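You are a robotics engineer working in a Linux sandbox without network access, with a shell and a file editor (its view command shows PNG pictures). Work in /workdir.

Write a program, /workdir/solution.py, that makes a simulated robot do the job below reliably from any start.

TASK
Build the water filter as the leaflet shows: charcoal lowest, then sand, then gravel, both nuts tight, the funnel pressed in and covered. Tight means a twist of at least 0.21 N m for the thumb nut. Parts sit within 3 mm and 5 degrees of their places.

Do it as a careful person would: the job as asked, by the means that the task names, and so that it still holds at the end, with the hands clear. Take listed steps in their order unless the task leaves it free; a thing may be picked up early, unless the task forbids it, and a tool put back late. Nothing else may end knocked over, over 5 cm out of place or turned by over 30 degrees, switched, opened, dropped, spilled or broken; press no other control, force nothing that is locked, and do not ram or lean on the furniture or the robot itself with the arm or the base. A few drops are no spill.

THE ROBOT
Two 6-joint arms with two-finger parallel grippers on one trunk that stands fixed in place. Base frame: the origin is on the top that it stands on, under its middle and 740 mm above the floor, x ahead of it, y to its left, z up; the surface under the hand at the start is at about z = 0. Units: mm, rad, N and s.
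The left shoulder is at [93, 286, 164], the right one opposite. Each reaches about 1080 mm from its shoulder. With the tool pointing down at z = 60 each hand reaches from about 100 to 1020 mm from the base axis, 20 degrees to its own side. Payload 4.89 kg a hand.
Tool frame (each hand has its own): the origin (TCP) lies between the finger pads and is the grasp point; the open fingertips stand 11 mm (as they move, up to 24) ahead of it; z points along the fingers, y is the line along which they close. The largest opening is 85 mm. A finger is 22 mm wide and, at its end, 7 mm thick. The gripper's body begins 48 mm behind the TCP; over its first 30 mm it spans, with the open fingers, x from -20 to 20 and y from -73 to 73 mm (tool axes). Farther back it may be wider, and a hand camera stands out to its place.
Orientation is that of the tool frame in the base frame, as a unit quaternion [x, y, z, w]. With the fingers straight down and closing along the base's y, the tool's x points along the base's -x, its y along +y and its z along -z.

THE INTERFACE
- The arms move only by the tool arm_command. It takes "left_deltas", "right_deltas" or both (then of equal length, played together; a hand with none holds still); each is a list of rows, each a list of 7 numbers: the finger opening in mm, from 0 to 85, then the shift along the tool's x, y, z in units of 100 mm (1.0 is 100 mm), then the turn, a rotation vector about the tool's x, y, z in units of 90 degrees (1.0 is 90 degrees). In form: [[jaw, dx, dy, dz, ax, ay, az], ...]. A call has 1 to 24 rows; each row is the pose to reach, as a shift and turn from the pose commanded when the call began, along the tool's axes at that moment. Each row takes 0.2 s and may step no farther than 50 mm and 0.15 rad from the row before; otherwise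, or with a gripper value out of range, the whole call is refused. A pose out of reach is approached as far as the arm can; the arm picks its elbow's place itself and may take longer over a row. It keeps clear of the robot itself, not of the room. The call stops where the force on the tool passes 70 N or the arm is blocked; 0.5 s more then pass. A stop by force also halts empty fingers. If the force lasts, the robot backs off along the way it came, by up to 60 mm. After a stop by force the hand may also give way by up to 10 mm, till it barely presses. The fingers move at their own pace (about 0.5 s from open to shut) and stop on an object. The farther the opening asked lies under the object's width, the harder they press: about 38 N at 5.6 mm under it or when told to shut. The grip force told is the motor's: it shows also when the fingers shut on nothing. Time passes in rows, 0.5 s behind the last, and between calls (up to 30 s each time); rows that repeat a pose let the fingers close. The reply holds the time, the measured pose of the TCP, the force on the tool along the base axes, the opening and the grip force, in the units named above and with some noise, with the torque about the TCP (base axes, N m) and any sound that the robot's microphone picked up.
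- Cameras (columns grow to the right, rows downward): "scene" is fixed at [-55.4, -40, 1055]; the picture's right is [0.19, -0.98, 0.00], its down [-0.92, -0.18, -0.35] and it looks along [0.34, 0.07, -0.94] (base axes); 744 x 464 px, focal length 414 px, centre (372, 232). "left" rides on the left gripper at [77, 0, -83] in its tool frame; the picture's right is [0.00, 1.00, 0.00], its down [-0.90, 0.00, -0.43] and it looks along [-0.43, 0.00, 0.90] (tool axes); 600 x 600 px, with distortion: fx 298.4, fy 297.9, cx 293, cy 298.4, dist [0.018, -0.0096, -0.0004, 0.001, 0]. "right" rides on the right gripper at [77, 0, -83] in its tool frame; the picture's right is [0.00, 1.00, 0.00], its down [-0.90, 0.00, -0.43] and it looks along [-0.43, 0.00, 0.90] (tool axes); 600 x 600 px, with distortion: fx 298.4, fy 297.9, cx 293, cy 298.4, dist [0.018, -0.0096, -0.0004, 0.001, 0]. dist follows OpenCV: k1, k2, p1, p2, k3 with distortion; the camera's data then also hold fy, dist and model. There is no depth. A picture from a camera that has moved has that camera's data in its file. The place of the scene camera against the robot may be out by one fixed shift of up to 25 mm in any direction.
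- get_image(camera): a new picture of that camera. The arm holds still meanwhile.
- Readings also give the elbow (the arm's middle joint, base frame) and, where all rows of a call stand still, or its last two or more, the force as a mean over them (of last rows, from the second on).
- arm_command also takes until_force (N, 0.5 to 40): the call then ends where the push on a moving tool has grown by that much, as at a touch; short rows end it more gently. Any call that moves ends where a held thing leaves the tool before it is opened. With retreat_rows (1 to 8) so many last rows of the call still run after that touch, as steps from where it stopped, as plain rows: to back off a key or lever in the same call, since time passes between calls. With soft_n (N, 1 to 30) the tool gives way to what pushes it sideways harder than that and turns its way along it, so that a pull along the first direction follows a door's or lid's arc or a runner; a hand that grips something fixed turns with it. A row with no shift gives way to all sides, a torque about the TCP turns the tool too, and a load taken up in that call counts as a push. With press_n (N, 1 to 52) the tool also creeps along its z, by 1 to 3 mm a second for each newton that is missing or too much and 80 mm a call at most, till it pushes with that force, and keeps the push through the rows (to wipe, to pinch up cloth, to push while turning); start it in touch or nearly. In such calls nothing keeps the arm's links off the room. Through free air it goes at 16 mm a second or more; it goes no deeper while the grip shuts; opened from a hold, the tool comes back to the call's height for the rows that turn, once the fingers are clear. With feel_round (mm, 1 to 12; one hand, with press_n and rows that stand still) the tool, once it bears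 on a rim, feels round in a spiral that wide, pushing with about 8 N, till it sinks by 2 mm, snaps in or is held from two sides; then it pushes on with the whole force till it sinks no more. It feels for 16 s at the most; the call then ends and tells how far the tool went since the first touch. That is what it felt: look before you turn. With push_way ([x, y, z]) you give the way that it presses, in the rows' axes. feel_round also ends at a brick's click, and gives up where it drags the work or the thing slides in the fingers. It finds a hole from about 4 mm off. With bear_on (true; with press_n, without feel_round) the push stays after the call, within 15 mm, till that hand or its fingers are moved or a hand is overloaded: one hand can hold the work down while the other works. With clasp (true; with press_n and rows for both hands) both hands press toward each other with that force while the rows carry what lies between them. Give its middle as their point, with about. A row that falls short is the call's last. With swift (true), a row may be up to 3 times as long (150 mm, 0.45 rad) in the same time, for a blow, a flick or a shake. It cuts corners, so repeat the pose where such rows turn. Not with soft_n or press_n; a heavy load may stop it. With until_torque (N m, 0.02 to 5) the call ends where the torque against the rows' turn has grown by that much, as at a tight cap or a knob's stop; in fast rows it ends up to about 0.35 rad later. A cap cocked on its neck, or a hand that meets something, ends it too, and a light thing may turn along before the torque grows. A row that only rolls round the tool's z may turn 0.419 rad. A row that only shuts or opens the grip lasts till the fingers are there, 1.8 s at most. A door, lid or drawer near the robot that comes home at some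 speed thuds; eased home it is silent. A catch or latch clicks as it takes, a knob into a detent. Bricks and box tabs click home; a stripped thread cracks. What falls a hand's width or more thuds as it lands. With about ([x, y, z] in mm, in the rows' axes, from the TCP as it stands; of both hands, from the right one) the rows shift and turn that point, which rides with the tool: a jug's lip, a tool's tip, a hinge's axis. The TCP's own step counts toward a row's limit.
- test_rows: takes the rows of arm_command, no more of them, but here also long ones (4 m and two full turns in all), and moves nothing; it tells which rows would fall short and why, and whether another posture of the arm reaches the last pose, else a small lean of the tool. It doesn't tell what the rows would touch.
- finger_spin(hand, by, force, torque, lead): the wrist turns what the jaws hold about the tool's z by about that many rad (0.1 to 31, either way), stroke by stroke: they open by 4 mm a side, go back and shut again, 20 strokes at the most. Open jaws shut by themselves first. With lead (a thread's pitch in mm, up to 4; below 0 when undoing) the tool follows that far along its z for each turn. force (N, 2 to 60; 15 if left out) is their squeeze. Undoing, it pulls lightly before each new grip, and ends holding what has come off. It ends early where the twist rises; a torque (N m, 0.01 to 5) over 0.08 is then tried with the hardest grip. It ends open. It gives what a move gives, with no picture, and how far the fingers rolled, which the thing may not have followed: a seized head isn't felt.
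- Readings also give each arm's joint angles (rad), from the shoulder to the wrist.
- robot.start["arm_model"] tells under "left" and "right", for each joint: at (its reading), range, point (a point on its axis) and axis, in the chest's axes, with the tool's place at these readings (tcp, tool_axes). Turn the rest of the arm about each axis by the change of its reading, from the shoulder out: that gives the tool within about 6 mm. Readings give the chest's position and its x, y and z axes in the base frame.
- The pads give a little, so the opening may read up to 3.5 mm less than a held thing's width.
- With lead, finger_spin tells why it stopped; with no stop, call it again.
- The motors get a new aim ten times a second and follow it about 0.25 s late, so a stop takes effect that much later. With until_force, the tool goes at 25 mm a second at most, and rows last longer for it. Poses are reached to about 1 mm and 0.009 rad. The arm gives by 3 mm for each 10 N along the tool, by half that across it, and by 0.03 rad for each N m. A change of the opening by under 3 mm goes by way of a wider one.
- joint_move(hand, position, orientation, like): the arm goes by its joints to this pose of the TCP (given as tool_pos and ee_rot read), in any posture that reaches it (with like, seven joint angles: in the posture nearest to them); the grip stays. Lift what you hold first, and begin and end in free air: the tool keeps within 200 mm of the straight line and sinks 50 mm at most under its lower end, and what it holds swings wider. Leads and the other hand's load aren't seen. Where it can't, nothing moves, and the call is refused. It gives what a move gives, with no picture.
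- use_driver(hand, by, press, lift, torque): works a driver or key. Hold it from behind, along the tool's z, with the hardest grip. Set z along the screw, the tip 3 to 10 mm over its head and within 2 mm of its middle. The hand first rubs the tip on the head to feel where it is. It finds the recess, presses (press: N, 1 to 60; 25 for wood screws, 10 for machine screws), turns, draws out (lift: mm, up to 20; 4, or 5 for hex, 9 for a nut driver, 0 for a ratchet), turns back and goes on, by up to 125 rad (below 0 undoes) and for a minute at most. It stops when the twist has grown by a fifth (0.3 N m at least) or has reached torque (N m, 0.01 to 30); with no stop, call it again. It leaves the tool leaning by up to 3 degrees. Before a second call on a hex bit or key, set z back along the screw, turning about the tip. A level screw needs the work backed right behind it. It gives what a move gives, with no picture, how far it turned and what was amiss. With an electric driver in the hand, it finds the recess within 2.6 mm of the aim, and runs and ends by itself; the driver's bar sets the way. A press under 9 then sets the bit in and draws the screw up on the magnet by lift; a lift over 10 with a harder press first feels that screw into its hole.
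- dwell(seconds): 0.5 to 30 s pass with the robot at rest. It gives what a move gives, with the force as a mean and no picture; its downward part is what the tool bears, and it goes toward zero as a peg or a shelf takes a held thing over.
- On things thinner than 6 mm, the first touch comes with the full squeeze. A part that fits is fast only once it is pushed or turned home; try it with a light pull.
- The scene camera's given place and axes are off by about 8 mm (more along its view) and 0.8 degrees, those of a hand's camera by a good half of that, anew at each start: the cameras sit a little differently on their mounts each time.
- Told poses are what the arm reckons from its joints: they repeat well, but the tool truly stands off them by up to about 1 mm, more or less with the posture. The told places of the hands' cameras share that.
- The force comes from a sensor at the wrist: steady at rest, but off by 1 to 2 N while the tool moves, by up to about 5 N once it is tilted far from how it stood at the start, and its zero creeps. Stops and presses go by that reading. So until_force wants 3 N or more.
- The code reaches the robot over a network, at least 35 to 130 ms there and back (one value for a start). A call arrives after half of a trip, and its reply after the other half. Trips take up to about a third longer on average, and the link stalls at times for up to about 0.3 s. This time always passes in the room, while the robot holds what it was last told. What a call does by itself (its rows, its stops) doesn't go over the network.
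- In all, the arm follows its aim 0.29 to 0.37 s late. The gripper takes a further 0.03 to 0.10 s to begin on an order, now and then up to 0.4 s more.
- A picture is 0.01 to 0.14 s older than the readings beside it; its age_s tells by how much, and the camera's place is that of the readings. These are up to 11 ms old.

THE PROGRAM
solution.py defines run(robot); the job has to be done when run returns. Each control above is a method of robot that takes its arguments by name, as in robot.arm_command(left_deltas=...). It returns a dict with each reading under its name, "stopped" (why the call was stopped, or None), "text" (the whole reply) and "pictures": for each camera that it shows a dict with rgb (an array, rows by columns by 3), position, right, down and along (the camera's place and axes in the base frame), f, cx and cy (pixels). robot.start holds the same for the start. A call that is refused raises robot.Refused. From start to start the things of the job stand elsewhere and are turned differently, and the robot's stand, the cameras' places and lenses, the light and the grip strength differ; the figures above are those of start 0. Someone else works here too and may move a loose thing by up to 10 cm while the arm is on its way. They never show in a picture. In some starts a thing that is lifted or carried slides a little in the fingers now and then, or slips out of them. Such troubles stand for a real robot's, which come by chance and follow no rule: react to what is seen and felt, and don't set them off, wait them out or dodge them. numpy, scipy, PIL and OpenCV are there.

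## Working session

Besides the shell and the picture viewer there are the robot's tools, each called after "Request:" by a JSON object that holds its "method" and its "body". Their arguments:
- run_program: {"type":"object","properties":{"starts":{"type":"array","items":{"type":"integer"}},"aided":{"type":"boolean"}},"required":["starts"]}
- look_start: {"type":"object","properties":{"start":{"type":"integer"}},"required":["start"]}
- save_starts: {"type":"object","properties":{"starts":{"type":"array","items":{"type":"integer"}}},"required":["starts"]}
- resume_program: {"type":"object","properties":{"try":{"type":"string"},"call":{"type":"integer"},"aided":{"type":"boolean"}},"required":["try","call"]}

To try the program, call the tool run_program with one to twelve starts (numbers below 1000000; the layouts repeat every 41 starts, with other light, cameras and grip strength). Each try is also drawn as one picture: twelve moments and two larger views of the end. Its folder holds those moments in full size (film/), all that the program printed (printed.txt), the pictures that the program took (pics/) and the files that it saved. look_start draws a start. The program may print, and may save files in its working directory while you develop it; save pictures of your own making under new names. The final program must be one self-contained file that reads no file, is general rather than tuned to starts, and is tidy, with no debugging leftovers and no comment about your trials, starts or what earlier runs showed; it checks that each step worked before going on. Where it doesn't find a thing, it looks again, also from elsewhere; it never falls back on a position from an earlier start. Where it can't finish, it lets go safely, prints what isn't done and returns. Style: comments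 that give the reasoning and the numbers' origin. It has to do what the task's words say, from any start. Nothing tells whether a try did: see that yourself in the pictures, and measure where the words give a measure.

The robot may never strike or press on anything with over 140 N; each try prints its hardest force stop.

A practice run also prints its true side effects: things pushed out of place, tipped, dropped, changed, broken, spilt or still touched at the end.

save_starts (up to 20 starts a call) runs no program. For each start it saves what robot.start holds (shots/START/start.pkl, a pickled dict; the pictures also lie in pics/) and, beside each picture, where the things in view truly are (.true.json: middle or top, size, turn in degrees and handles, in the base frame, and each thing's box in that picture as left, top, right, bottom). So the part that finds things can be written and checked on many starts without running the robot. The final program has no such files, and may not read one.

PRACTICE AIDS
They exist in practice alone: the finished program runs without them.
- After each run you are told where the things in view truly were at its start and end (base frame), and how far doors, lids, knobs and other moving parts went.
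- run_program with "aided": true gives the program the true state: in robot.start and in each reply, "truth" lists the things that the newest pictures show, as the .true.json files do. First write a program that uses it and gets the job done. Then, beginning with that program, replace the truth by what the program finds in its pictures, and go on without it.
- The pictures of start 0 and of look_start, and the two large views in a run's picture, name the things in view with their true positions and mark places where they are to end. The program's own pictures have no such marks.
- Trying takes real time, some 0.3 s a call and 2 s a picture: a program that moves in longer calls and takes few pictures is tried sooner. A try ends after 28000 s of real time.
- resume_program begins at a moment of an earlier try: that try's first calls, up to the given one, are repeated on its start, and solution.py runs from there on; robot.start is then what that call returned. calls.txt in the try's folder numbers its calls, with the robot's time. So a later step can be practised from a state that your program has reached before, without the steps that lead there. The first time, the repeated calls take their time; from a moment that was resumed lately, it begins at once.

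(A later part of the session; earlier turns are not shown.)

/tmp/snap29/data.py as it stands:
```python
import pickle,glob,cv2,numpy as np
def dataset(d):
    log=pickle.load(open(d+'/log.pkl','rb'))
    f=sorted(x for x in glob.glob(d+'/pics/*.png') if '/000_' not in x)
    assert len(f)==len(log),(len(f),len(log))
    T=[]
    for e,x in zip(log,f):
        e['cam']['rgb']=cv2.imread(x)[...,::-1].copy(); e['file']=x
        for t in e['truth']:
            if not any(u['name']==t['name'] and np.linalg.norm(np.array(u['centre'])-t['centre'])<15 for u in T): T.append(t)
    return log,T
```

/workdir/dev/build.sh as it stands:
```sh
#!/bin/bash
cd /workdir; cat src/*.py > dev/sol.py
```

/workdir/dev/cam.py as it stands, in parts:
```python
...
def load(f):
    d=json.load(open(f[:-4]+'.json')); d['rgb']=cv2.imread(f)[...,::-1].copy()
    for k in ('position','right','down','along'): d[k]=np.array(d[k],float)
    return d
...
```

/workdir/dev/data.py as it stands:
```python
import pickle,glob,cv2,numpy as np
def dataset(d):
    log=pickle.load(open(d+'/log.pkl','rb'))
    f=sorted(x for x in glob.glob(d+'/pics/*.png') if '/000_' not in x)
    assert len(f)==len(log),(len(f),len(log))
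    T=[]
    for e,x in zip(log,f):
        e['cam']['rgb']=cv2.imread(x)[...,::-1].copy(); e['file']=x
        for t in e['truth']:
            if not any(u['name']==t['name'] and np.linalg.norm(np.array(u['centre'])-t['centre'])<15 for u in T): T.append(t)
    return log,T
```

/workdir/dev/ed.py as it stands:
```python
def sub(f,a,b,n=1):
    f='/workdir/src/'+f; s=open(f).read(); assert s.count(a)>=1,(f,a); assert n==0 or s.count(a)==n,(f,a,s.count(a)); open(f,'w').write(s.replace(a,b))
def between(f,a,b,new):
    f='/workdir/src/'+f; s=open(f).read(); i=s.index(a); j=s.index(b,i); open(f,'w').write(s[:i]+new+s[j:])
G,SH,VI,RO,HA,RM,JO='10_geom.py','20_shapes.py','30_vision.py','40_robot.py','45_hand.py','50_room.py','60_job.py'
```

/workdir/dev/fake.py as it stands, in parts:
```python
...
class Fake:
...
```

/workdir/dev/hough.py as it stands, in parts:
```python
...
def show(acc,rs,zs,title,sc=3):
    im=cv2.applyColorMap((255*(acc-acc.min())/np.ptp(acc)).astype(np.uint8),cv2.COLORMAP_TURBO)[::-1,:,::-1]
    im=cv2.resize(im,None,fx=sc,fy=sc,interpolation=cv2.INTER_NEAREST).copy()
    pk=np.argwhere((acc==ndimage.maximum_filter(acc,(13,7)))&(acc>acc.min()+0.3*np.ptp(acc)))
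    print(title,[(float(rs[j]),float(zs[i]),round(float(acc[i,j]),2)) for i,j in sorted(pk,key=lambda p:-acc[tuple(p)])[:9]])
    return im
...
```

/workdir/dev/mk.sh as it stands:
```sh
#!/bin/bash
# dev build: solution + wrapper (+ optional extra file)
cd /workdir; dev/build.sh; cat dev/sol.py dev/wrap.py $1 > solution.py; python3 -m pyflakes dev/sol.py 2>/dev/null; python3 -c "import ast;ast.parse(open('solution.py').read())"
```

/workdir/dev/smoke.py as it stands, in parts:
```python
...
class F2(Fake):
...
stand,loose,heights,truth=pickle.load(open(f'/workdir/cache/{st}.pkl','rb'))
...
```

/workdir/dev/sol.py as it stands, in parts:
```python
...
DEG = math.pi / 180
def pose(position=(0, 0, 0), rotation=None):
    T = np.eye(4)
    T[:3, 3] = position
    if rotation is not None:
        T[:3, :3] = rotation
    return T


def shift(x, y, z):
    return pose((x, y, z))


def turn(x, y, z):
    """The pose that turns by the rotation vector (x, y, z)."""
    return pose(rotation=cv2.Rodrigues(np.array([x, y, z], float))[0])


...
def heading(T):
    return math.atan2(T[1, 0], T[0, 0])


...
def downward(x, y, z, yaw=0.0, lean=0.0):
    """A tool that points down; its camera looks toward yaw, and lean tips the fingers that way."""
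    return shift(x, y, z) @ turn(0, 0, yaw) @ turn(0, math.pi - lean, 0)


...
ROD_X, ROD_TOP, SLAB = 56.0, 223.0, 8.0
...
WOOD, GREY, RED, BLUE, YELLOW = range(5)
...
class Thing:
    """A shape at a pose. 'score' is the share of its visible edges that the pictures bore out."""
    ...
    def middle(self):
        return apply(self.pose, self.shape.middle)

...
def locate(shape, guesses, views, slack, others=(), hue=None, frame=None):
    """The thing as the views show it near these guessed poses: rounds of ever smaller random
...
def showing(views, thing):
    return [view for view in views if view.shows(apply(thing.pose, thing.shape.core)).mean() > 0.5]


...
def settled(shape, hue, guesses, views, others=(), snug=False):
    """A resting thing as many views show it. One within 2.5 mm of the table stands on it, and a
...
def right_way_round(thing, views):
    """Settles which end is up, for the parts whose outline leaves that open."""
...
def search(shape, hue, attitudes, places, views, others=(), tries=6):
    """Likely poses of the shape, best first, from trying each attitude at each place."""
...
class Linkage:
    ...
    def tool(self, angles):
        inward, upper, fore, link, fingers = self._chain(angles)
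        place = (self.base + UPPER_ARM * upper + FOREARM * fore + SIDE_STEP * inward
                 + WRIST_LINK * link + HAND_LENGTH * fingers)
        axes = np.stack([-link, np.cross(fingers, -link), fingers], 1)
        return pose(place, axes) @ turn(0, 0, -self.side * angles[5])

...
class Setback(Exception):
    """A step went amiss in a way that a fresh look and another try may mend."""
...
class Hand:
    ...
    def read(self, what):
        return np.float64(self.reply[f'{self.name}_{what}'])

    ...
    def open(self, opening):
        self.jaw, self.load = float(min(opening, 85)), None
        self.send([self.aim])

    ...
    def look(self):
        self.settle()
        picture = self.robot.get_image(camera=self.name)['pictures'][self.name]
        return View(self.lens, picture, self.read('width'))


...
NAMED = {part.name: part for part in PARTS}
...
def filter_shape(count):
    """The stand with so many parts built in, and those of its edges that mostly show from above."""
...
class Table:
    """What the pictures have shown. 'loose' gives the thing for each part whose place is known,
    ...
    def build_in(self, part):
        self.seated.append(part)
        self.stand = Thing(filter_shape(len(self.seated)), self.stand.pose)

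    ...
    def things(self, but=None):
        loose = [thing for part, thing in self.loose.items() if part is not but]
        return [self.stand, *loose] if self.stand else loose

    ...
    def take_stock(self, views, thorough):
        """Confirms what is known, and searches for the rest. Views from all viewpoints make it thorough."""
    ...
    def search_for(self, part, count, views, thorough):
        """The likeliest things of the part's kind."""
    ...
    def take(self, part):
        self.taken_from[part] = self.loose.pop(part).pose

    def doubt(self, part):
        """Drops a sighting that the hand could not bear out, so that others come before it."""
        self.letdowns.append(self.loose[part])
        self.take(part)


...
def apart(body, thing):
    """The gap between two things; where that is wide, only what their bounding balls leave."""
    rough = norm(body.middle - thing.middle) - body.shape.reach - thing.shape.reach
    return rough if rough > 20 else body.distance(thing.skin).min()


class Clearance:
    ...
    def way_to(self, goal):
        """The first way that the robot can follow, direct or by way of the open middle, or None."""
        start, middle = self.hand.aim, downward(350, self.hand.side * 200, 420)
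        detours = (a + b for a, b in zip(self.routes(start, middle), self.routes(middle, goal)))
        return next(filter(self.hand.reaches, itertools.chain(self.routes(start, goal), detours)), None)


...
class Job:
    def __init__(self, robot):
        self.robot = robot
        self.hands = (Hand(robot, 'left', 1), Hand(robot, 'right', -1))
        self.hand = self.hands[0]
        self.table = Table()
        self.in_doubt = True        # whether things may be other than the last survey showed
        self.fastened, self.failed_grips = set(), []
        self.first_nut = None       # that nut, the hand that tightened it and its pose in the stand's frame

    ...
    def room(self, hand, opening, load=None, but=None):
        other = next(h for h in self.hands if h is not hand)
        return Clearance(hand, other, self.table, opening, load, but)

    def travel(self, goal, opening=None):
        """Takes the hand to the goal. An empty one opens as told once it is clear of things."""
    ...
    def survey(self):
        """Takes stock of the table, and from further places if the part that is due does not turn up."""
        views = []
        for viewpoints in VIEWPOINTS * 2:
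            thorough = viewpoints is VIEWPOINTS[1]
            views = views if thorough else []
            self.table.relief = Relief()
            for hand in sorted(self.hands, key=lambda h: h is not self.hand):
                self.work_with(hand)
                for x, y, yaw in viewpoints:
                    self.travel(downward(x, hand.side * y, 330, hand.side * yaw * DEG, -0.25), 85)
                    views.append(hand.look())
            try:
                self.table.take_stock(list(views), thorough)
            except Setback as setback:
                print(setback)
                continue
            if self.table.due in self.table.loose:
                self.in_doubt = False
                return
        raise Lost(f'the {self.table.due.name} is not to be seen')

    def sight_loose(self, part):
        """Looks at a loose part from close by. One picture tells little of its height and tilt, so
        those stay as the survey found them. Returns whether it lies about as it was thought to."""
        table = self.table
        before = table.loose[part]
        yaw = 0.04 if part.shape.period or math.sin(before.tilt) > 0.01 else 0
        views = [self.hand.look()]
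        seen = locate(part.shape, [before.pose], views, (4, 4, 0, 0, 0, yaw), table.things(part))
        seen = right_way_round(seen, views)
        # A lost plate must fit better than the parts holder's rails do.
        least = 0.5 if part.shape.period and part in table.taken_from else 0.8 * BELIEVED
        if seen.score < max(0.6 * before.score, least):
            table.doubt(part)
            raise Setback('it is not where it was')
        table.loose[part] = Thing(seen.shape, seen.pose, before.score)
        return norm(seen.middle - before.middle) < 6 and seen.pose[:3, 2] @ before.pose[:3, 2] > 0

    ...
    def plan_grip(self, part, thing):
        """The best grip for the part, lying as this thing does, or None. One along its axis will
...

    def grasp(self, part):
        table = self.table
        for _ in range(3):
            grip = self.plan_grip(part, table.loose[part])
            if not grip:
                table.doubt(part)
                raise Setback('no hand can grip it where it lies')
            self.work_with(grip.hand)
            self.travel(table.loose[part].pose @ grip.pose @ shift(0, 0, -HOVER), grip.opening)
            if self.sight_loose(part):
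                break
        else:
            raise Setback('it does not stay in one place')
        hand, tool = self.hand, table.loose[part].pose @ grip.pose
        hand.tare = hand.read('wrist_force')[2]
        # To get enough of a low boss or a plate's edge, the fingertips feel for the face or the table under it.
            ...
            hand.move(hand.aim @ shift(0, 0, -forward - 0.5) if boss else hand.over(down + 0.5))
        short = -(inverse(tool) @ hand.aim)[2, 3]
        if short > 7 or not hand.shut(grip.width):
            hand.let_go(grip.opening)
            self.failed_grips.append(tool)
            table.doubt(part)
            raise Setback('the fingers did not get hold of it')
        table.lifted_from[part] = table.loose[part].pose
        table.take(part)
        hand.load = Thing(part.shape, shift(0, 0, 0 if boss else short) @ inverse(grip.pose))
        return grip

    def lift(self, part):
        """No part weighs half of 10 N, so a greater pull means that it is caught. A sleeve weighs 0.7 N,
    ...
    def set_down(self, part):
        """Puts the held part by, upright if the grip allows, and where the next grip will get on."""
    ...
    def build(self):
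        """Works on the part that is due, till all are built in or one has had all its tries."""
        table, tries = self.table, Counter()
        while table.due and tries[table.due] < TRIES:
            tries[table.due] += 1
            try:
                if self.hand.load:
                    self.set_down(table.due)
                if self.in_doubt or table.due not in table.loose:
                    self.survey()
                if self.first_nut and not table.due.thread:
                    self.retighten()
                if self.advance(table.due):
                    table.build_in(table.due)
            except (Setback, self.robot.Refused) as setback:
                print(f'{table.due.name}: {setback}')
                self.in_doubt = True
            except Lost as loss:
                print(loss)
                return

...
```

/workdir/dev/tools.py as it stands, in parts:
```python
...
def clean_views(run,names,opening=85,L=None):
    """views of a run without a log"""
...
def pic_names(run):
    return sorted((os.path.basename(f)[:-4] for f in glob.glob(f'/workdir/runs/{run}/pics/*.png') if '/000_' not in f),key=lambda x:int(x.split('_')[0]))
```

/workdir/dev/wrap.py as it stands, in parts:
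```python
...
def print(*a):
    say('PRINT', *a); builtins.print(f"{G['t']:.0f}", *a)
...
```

View /workdir/view/a.png

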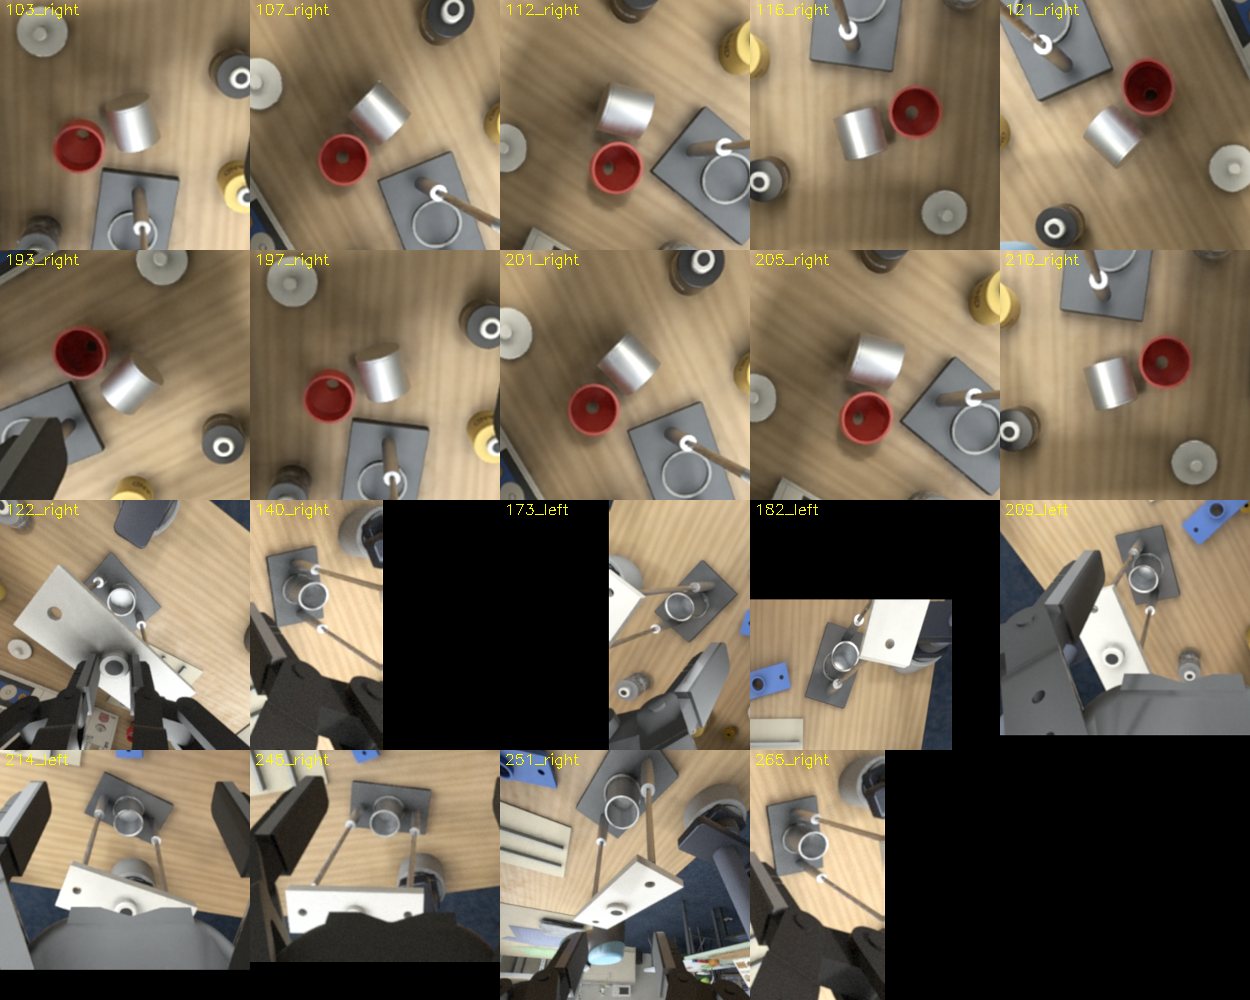

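```bash
cd /workdir/dev; export OMP_NUM_THREADS=1; cat > t74.py <<'EOF'
from tools import *
import sol
np.set_printoptions(precision=2,suppress=True,linewidth=200)
run='037_start111'; names=pic_names(run); print(names[50:])
V,L=clean_views(run,names)
tb=Table(); tb.take_stock(V[:12],False)
pickle.dump(({k:l.mount for k,l in L.items()},{p.name:(t.pose,t.score) for p,t in tb.loose.items()},tb.stand.pose),open('/tmp/s111.pkl','wb'))
print(tb.stand.middle,heading(tb.stand.pose)/DEG)
for v,n in zip(V,names):
    if v.tool[2,3]<320 or v.tool[2,3]>340: print(n,v.tool[:3,3],v.tool[:3,2])
EOF
cat > t75.py <<'EOF'
from tools import *
import sol
run='037_start104'; names=pic_names(run)
V,L=clean_views(run,names[:25])
tb=Table(); tb.take_stock(V[:12],False)
cup=NAMED['cup']; tb.lifted_from[cup]=tb.loose[cup].pose; tb.take(cup)
tb.take_stock(V[13:25],False)
for p,t in tb.loose.items(): print(p.name,t.middle.round(),round(t.score,2),round(t.tilt/DEG))
pickle.dump(({p.name:(t.pose,t.score) for p,t in tb.loose.items()},tb.stand.pose,tb.relief,tb.wall),open('/tmp/s104b.pkl','wb'))
EOF
python3 t75.py > /tmp/b.txt 2>&1 & python3 t74.py; sed -n 215,228p ../src/50_room.py; grep -n "ROD_TOP\b.*=\|ROD_X.*=" ../src/20_shapes.py; cat smoke.py | head -70; wait; cat /tmp/b.txt
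```

```text
['291_left', '295_left', '299_left', '304_left', '308_left', '313_left', '317_left', '321_left', '325_left', '331_left', '335_left', '343_right', '348_right', '352_right', '356_right', '361_right', '365_right', '371_right', '376_right', '380_right', '384_right', '388_right', '392_right', '397_right', '406_left', '410_left', '414_left', '419_left', '423_left', '427_left', '432_left', '436_left', '440_left', '444_left', '449_left', '453_left', '462_right', '466_right', '470_right', '474_right', '480_right', '484_right', '488_right', '492_right', '497_right', '501_right', '505_right', '509_right', '518_left', '522_left', '526_left', '531_left', '535_left', '539_left', '543_left', '548_left', '552_left', '556_left', '561_left', '565_left', '573_right', '578_right', '582_right', '586_right', '591_right', '595_right']
[167.16  37.47 111.5 ] 73.16366402375844
081_right [ 269.67 -138.92  136.97] [-0.  0. -1.]
092_right [167.83  36.84 296.8 ] [-0.  0. -1.]
098_right [168.21  38.45  73.39] [-0.  0. -1.]
105_right [167.91  37.13 102.88] [-0.  0. -1.]
111_right [203.27 234.64 132.29] [-0.02 -0.01 -1.  ]
122_right [168.59  37.47 292.58] [-0.  0. -1.]
251_right [184.2  -22.72 302.  ] [-0.26  0.58 -0.77]
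371_right [184.49 -20.97 303.44] [-0.25  0.59 -0.77]

    def recount(self, views):
        """A falling thing can knock cartridges off; from the first that is gone, all parts count as
        loose again. One that is there fits with over 0.4, an empty seat with under 0.2."""
        frame = Thing(STAND, self.stand.pose)
        built = {part: Thing(part.shape, frame.pose @ part.seats()[0], SURE) for part in self.seated}
        for k, thing in enumerate(built.values()):
            pictures, others = showing(views, thing), [frame, *(t for t in built.values() if t is not thing)]
            if (thing.shape is CARTRIDGE and len(pictures) > 2 and NAMED['top plate'] not in built
                    and fit(thing, pictures, (1, 1, 1, 0, 0, 0), others).score < 0.25):
                self.loose.update(list(built.items())[k:])
                self.seated, self.stand = self.seated[:k], Thing(filter_shape(k), frame.pose)
                return

160:ROD_X, ROD_TOP, SLAB = 56.0, 223.0, 8.0
"""Runs solution.py offline with canned pictures and a vision that believes its priors. smoke.py start [part=tilt ...]"""
import sys,os; sys.path.insert(0,'/workdir'); 
from fake import *
import solution as S
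import tempfile; os.chdir(tempfile.mkdtemp()); st=int(sys.argv[1]) if len(sys.argv)>1 else 0
class F2(Fake):
    def get_image(s,camera):
        p=dict(s.start['pictures'][camera]); h=[h for h in S.G['job'].hands if h.name==camera][0]; C=s.T[camera]@h.lens.told
        p.update(position=C[:3,3],right=C[:3,0],down=C[:3,1],along=C[:3,2]); return dict(pictures={camera:p})
    def arm_command(s,**k):
        rows=k.get('left_deltas') or k.get('right_deltas'); s.w=S.G.get('gw',0) if rows[-1][0]==S.G.get('gw',0)-10 else 0
        touch=k.get('until_force')==5 or k.get('until_force')==4 and S.G['tag'].startswith('press_in')
        if touch:
            key='left_deltas' if 'left_deltas' in k else 'right_deltas'; k[key]=rows[:max(1,len(rows)-7)]
        r=Fake.arm_command(s,**k); r['time_s']=s.t; r['stopped']='touch' if touch else None; return r
    def finger_spin(s,**k): return dict(s.r,text='rose to the torque')
stand,loose,heights,truth=pickle.load(open(f'/workdir/cache/{st}.pkl','rb'))
WALL=650 if st==23 else 700 if st in (0,3,4,6,7,17,20,21,22) else 750
def lay(p,P,tilt):
    shape=p.shape; return S.Thing(shape,shift(*P[:2,3],0)@turn(0,0,1.0)@S.resting(shape,tilt)[0],0.6)
TILT={a.split('=')[0]:int(a.split('=')[1]) for a in sys.argv[2:]}
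def stock(self,views,*a):
    if not self.loose and not self.seated:
        self.stand=S.Thing(S.STAND,stand); self.loose={S.NAMED[n]:S.Thing(S.NAMED[n].shape,P,0.6) for n,P in loose.items()}
        for n,t in TILT.items(): self.loose[S.NAMED[n]]=lay(S.NAMED[n],loose[n],t)
    for p in S.PARTS:
        if p not in self.loose and p not in self.seated:
            t=S.Thing(p.shape,self.taken_from[p]).tilt/DEG; self.loose[p]=S.Thing(p.shape,self.taken_from[p],0.6) if t<1 or t>179 or p.shape.period==0 and round(t) in p.tilts else lay(p,self.taken_from[p],0 if t<61 else 180 if t>115 and p.shape.period else round(t)); S.say('   released at',round(t))
    self.relief.heights=np.pad(heights,((0,self.relief.size[0]-heights.shape[0]),(0,0)),mode="edge"); self.wall=WALL
S.Table.take_stock=stock; S.right_way_round=lambda t,v:t
S._locate=lambda shape,guesses,*a,**k:S.Thing(shape,guesses[0],0.6); S._fit=lambda thing,*a,**k:S.Thing(thing.shape,thing.pose,0.6)
S.hook(S.Job,'plan_grip',None,lambda s,r,dt,p,t:r and not s.hand.load and S.G.update(gw=r.width))
if __name__=='__main__': S.run(F2(st)); print(''.join(l[:150] for l in open("log.txt") if re.search('grip|next|PRINT|set_down|released|rror|File',l)))
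sand [ 136. -107.   21.] 0.72 0
top plate [237. 223.  25.] 0.73 0
funnel [ 334. -174.   26.] 0.77 0
first nut [ 63. -95.   8.] 0.69 0
second nut [ 505. -273.    8.] 0.7 0
charcoal [ 152. -253.   21.] 0.76 0
gravel [392. -31.  21.] 0.66 0
spout plate [125. 182.  18.] 0.65 30
first sleeve [291. 315.  59.] 0.51 0
second sleeve [307. 268.  60.] 0.47 0
lid [ 378. -303.   14.] 0.77 0
cup [ 272. -198.   27.] 0.5 90
```

```bash
cd /workdir/dev; export OMP_NUM_THREADS=1; cat > t76.py <<'EOF'
from tools import *
import sol
np.set_printoptions(precision=2,suppress=True,linewidth=200)
run='037_start111'; names=pic_names(run)
V,L=clean_views(run,names); m,loose,stand=pickle.load(open('/tmp/s111.pkl','rb'))
for k in L: L[k].mount=m[k]
sp=NAMED['spout plate']; sh=sp.shape
def table():
    tb=Table(); tb.loose={NAMED[n]:Thing(NAMED[n].shape,P,s) for n,(P,s) in loose.items() if n!='cup'}; tb.stand=Thing(filter_shape(0),stand); tb.build_in(NAMED['cup'])
    tb.first_views=V[:12]; tb.lifted_from[sp]=tb.loose[sp].pose; tb.take(sp); return tb
i=names.index('132_right'); S=V[i:i+24]
true=shift(166,37,226)@turn(0,0,79*DEG)@pose(-sh.middle)
t=settled(sh,GREY,[true],S,[Thing(filter_shape(1),stand)]); print('true fit',t.middle,t.score,t.tilt/DEG,heading(t.pose)/DEG,len(showing(S,t)),len(showing(S[:12],t)))
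_s=sol.settled
def st(*a,**k):
    t=_s(*a,**k); g=Thing(a[0],a[2][0])
    if t.middle[2]>120 or t.score>.4: print('  ',g.middle,round(heading(g.pose)/DEG),'->',t.middle,round(t.score,2),round(t.tilt/DEG),round(heading(t.pose)/DEG))
    return t
sol.settled=st
tb=table(); r=tb.search_for(sp,1,S,True); print([(t.middle,t.score,t.tilt/DEG,heading(t.pose)/DEG) for t in r])
v=clean_views(run,['251_right'],68,L)[0]
for g in [t]+r:
    s=locate(sh,[g.pose],v,(4,4,0,0,0,0.04),tb.things(sp)); print('close',s.middle,s.score, right_way_round(s,v).tilt/DEG)
    s=locate(sh,[g.pose],v,(4,4,4,0.15,0.15,0.04),tb.things(sp)); print('close free',s.middle,s.score,s.tilt/DEG)
EOF
python3 t76.py
```

```text
true fit [166.  37. 226.] 0.0 0.0 79.0 0 0
   [167.16  37.47 224.81] 73 -> [167.16  37.47 224.81] 0.0 0 73
   [136.16  83.47 234.81] 0 -> [132.84  87.97 228.38] 0.22 22 172
   [185.16 104.47 234.81] 80 -> [169.2   89.56 212.09] 0.27 19 75
   [178.16  90.47 234.81] 13 -> [176.92  90.27 242.94] 0.15 174 12
   [192.16  62.47 234.81] 47 -> [193.93  68.54 243.62] 0.3 41 45
   [143.16  97.47 236.96] 153 -> [138.18  91.71 228.25] 0.15 33 154
   [199.16  34.47  23.81] 73 -> [193.02  38.4   11.92] 0.45 177 73
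   [185.16  -7.53  23.81] 80 -> [187.38  20.73  11.9 ] 0.44 178 74
   [178.16  83.47 234.81] 80 -> [173.16  89.85 217.26] 0.24 15 83
   [136.16  97.47 234.81] 167 -> [129.27  85.47 229.  ] 0.26 167 172
   [171.16  83.47 234.81] 13 -> [153.56  77.19 227.45] 0.19 151 12
   [185.16  97.47 234.81] 60 -> [176.04  94.35 229.24] 0.17 158 71
   [197.    35.    23.81] 73 -> [193.39  38.46  12.01] 0.44 175 73
[]
close [166.24  37.17 226.  ] 0.7225835959028523 1.2074182697257333e-06
close free [166.43  36.96 226.32] 0.7499838674841228 0.48666841799447524
```

```bash
cd /workdir/dev; export OMP_NUM_THREADS=1; cat > e82.py <<'EOF'
from ed import *
sub(JO, """                    views.append(hand.look())
            try:
""", """                    views.append(hand.look())
                views += self.look_over_stand() if thorough and self.table.stand else []
            try:
""")
sub(JO, '''    def sight_loose(self, part):''', '''    def look_over_stand(self):
        """Pictures of the rods' tips, on which a plate may come down, too high for the viewpoints to show."""
        hand, views = self.hand, []
        for yaw in (-50, 50):
            tool = downward(*self.table.stand.middle[:2], ROD_TOP + 120, hand.side * yaw * DEG)
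            if self.room(hand, 85).way_to(tool):
                self.travel(tool)
                views.append(hand.look())
        return views

    def sight_loose(self, part):''')
sub(JO, '''    def grasp(self, part):
        table = self.table
        for _ in range(3):
            grip = self.plan_grip(part, table.loose[part])
            if not grip:
                table.doubt(part)
                raise Setback('no hand can grip it where it lies')
''', '''    def in_the_way(self, part):
        """One of the part's three nearest neighbours that can be put by to make room for a grip, or None."""
        table, loose = self.table, self.table.loose
        near = sorted((other for other in loose if other is not part),
                      key=lambda other: apart(loose[part], loose[other]))
        for count in (1, 2, 3):
            table.loose = {other: thing for other, thing in loose.items() if other not in near[:count]}
            helps = self.plan_grip(part, loose[part])
            table.loose = loose
            if helps:
                return next((other for other in near[:count][::-1] if self.plan_grip(other, loose[other])), None)
        return None

    def grasp(self, part):
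        table = self.table
        for _ in range(3):
            grip = self.plan_grip(part, table.loose[part])
            neighbour = not grip and part is table.due and self.in_the_way(part)
            if neighbour:
                self.grasp(neighbour)
                self.lift(neighbour)
                self.set_down(neighbour)
                raise Setback(f'the {neighbour.name} had to be put out of the way')
            if not grip:
                table.doubt(part)
                raise Setback('no hand can grip it where it lies')
''')
sub(JO, """        table.take(part)
        hand.load = Thing(part.shape, shift(0, 0, 0 if boss""", """        table.take(part)
        self.last_gripped = part
        hand.load = Thing(part.shape, shift(0, 0, 0 if boss""")
sub(JO, "self.set_down(table.due)", "self.set_down(self.last_gripped)")
sub(JO, "self.fastened, self.failed_grips = set(), []", "self.fastened, self.failed_grips, self.last_gripped = set(), [], None")
EOF
PYTHONPATH=/workdir/dev python3 e82.py; cd ..; dev/mk.sh; awk 'length>115' dev/sol.py; cd dev
cat > t77.py <<'EOF'
"""smoke with the state of 037_start104 after the cup fell"""
import sys; sys.argv=['x','22']
import smoke
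from smoke import *
import sol
lo,st_,rel,wall=pickle.load(open('/tmp/s104b.pkl','rb'))
smoke.loose={n:P for n,(P,s) in lo.items()}; smoke.stand=st_; smoke.heights=rel.heights; smoke.WALL=wall
S.run(F2(22)); print(''.join(l[:150] for l in open("log.txt") if re.search('grip|next|PRINT|set_down|released|rror|File',l)))
EOF
cat > t78.py <<'EOF'
"""reachability of the views over the stand in all cached layouts"""
import sys,glob; sys.argv=['x','0']
import smoke
from smoke import *
import sol
for f in sorted(glob.glob('/workdir/cache/*.pkl'),key=lambda f:int(os.path.basename(f)[:-4]))[::2]+['111']:
    stand=pickle.load(open(f,'rb'))[0] if f!='111' else shift(167,37,0)
    job=sol.Job(Fake(0)); job.table.stand=sol.Thing(sol.filter_shape(11),stand); job.table.wall=700; out=[]
    for hand in job.hands:
        hand.aim=sol.downward(330,hand.side*60,330,hand.side*-170*DEG,-0.25); hand.reaches=lambda p:True
        for yaw in (-50,50):
            tool=sol.downward(*job.table.stand.middle[:2],343,hand.side*yaw*DEG)
            out.append(int(bool(job.room(hand,85).way_to(tool))))
    print(os.path.basename(f),stand[:2,3].round(),out,flush=True)
EOF
timeout 200 python3 t78.py > /tmp/b.txt 2>&1 & timeout 300 python3 t77.py 2>&1 | tail -n 32 | cut -c1-150; wait; cat /tmp/b.txt | tr '\n' ';'
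```

```text
109 cup: the funnel had to be put out of the way
686 The filter is built.
  76.1    grip none cpu 0.8 
  76.1    grip right w 54 spin -105 lean 75 tool lean 21 risk 0.0 prospect 0 bite 28.1 cpu 1.0 
  76.1    grip right w 58 spin 15 lean 0 tool lean 0 risk 0.0 prospect 26 bite 24.0 cpu 0.7 
  76.1    grip right w 58 spin 15 lean 0 tool lean 0 risk 0.0 prospect 26 bite 24.0 cpu 0.6 
  94.9 set_down:cup pic 13
  94.9    next left w 58 spin 165 lean 0 tool lean 0 risk 0.0 prospect 26 bite 24.0 cpu 0.8 [380.  80.]
 108.9 PRINT cup: the funnel had to be put out of the way
 172.8    grip right w 54 spin -105 lean 75 tool lean 21 risk 0.0 prospect 0 bite 28.1 cpu 1.0 
 198.0 set_down:cup pic 26
 198.0    next right w 54 spin -90 lean 0 tool lean 0 risk 0.0 prospect 26 bite 26.0 cpu 0.7 [150.   0.]
 216.0    grip right w 54 spin -90 lean 0 tool lean 0 risk 0.0 prospect 26 bite 26.0 cpu 0.7 
 250.1    grip left w 24 spin -45 lean 0 tool lean 30 risk 0.2 prospect 26 bite 5.6 cpu 0.5 
 304.8    grip left w 52 spin -45 lean 15 tool lean 15 risk 0.0 prospect 0 bite 28.7 cpu 1.8 
 322.2 set_down:charcoal pic 35
 322.2    next left w 52 spin -60 lean 0 tool lean 0 risk 0.0 prospect 26 bite 26.0 cpu 0.8 [160.  20.]
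 333.5    grip left w 52 spin -60 lean 0 tool lean 0 risk 0.0 prospect 26 bite 26.0 cpu 0.8 
 361.8    grip right w 52 spin 45 lean 0 tool lean 0 risk 0.0 prospect 26 bite 26.0 cpu 0.7 
 406.2    grip right w 52 spin 30 lean 15 tool lean 15 risk 0.0 prospect 26 bite 28.5 cpu 4.4 
 433.1    grip right w 20 spin 60 lean 0 tool lean 0 risk 0.0 prospect 26 bite 29.3 cpu 0.6 
 466.6    grip right w 20 spin 90 lean 0 tool lean 0 risk 0.0 prospect 26 bite 29.3 cpu 0.5 
 500.3    grip right w 32 spin -60 lean 0 tool lean 0 risk 0.0 prospect 24.0 bite 9.6 cpu 0.9 
 529.7    grip right w 30 spin 75 lean 0 tool lean 0 risk 0.0 prospect 26 bite 11.0 cpu 0.4 
 556.0    grip right w 30 spin 105 lean 0 tool lean 0 risk 6.1 prospect 26 bite 11.0 cpu 2.1 
 600.4    grip left w 58 spin 165 lean 0 tool lean 0 risk 0.0 prospect 26 bite 24.0 cpu 1.0 
 648.9    grip left w 16 spin -60 lean 0 tool lean 0 risk 0.0 prospect 15.9 bite 15.5 cpu 0.6 
 686.0 PRINT The filter is built.

0.pkl [359. -70.] [1, 1, 1, 1];2.pkl [324.  18.] [1, 1, 1, 1];4.pkl [279.  20.] [1, 1, 1, 1];6.pkl [320.  19.] [1, 1, 1, 1];8.pkl [350. -12.] [1, 1, 1, 1];10.pkl [390.  63.] [1, 1, 1, 1];12.pkl [ 324. -150.] [1, 1, 1, 1];14.pkl [387. -71.] [1, 1, 1, 1];16.pkl [181. 124.] [1, 1, 1, 1];18.pkl [405.  -7.] [1, 1, 1, 1];20.pkl [234. -60.] [1, 1, 1, 1];22.pkl [272. -38.] [1, 1, 1, 1];24.pkl [340. 121.] [1, 1, 1, 1];26.pkl [237. -17.] [1, 1, 1, 1];28.pkl [198. -68.] [1, 1, 1, 1];31.pkl [275.  10.] [1, 1, 1, 1];34.pkl [347. -39.] [1, 1, 1, 1];36.pkl [134. 135.] [1, 1, 1, 1];38.pkl [386. -48.] [1, 1, 1, 1];111 [167.  37.] [1, 1, 1, 1];
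```

```bash
cd /workdir; dev/build.sh; cp dev/sol.py solution.py; cp -r src src_038; wc solution.py; python -c "import ast;ast.parse(open('solution.py').read())"; diff -r src src_037 | head -150; grep -n "open(\|np.load\|pickle\|imwrite\|\.save(" solution.py
```

```text
  2118  13736 107993 solution.py
diff -r src/60_job.py src_037/60_job.py
65c65
<         self.fastened, self.failed_grips, self.last_gripped = set(), [], None
---
>         self.fastened, self.failed_grips = set(), []
121d120
<                 views += self.look_over_stand() if thorough and self.table.stand else []
132,141d130
<     def look_over_stand(self):
<         """Pictures of the rods' tips, on which a plate may come down, too high for the viewpoints to show."""
<         hand, views = self.hand, []
<         for yaw in (-50, 50):
<             tool = downward(*self.table.stand.middle[:2], ROD_TOP + 120, hand.side * yaw * DEG)
<             if self.room(hand, 85).way_to(tool):
<                 self.travel(tool)
<                 views.append(hand.look())
<         return views
< 
275,287d263
<     def in_the_way(self, part):
<         """One of the part's three nearest neighbours that can be put by to make room for a grip, or None."""
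<         table, loose = self.table, self.table.loose
<         near = sorted((other for other in loose if other is not part),
<                       key=lambda other: apart(loose[part], loose[other]))
<         for count in (1, 2, 3):
<             table.loose = {other: thing for other, thing in loose.items() if other not in near[:count]}
<             helps = self.plan_grip(part, loose[part])
<             table.loose = loose
<             if helps:
<                 return next((other for other in near[:count][::-1] if self.plan_grip(other, loose[other])), None)
<         return None
< 
292,297d267
<             neighbour = not grip and part is table.due and self.in_the_way(part)
<             if neighbour:
<                 self.grasp(neighbour)
<                 self.lift(neighbour)
<                 self.set_down(neighbour)
<                 raise Setback(f'the {neighbour.name} had to be put out of the way')
326d295
<         self.last_gripped = part
542c511
<                     self.set_down(self.last_gripped)
---
>                     self.set_down(table.due)
940:            self.open(self.held_width + 8)
1020:    def open(self, opening):
1026:        self.open(opening)
```

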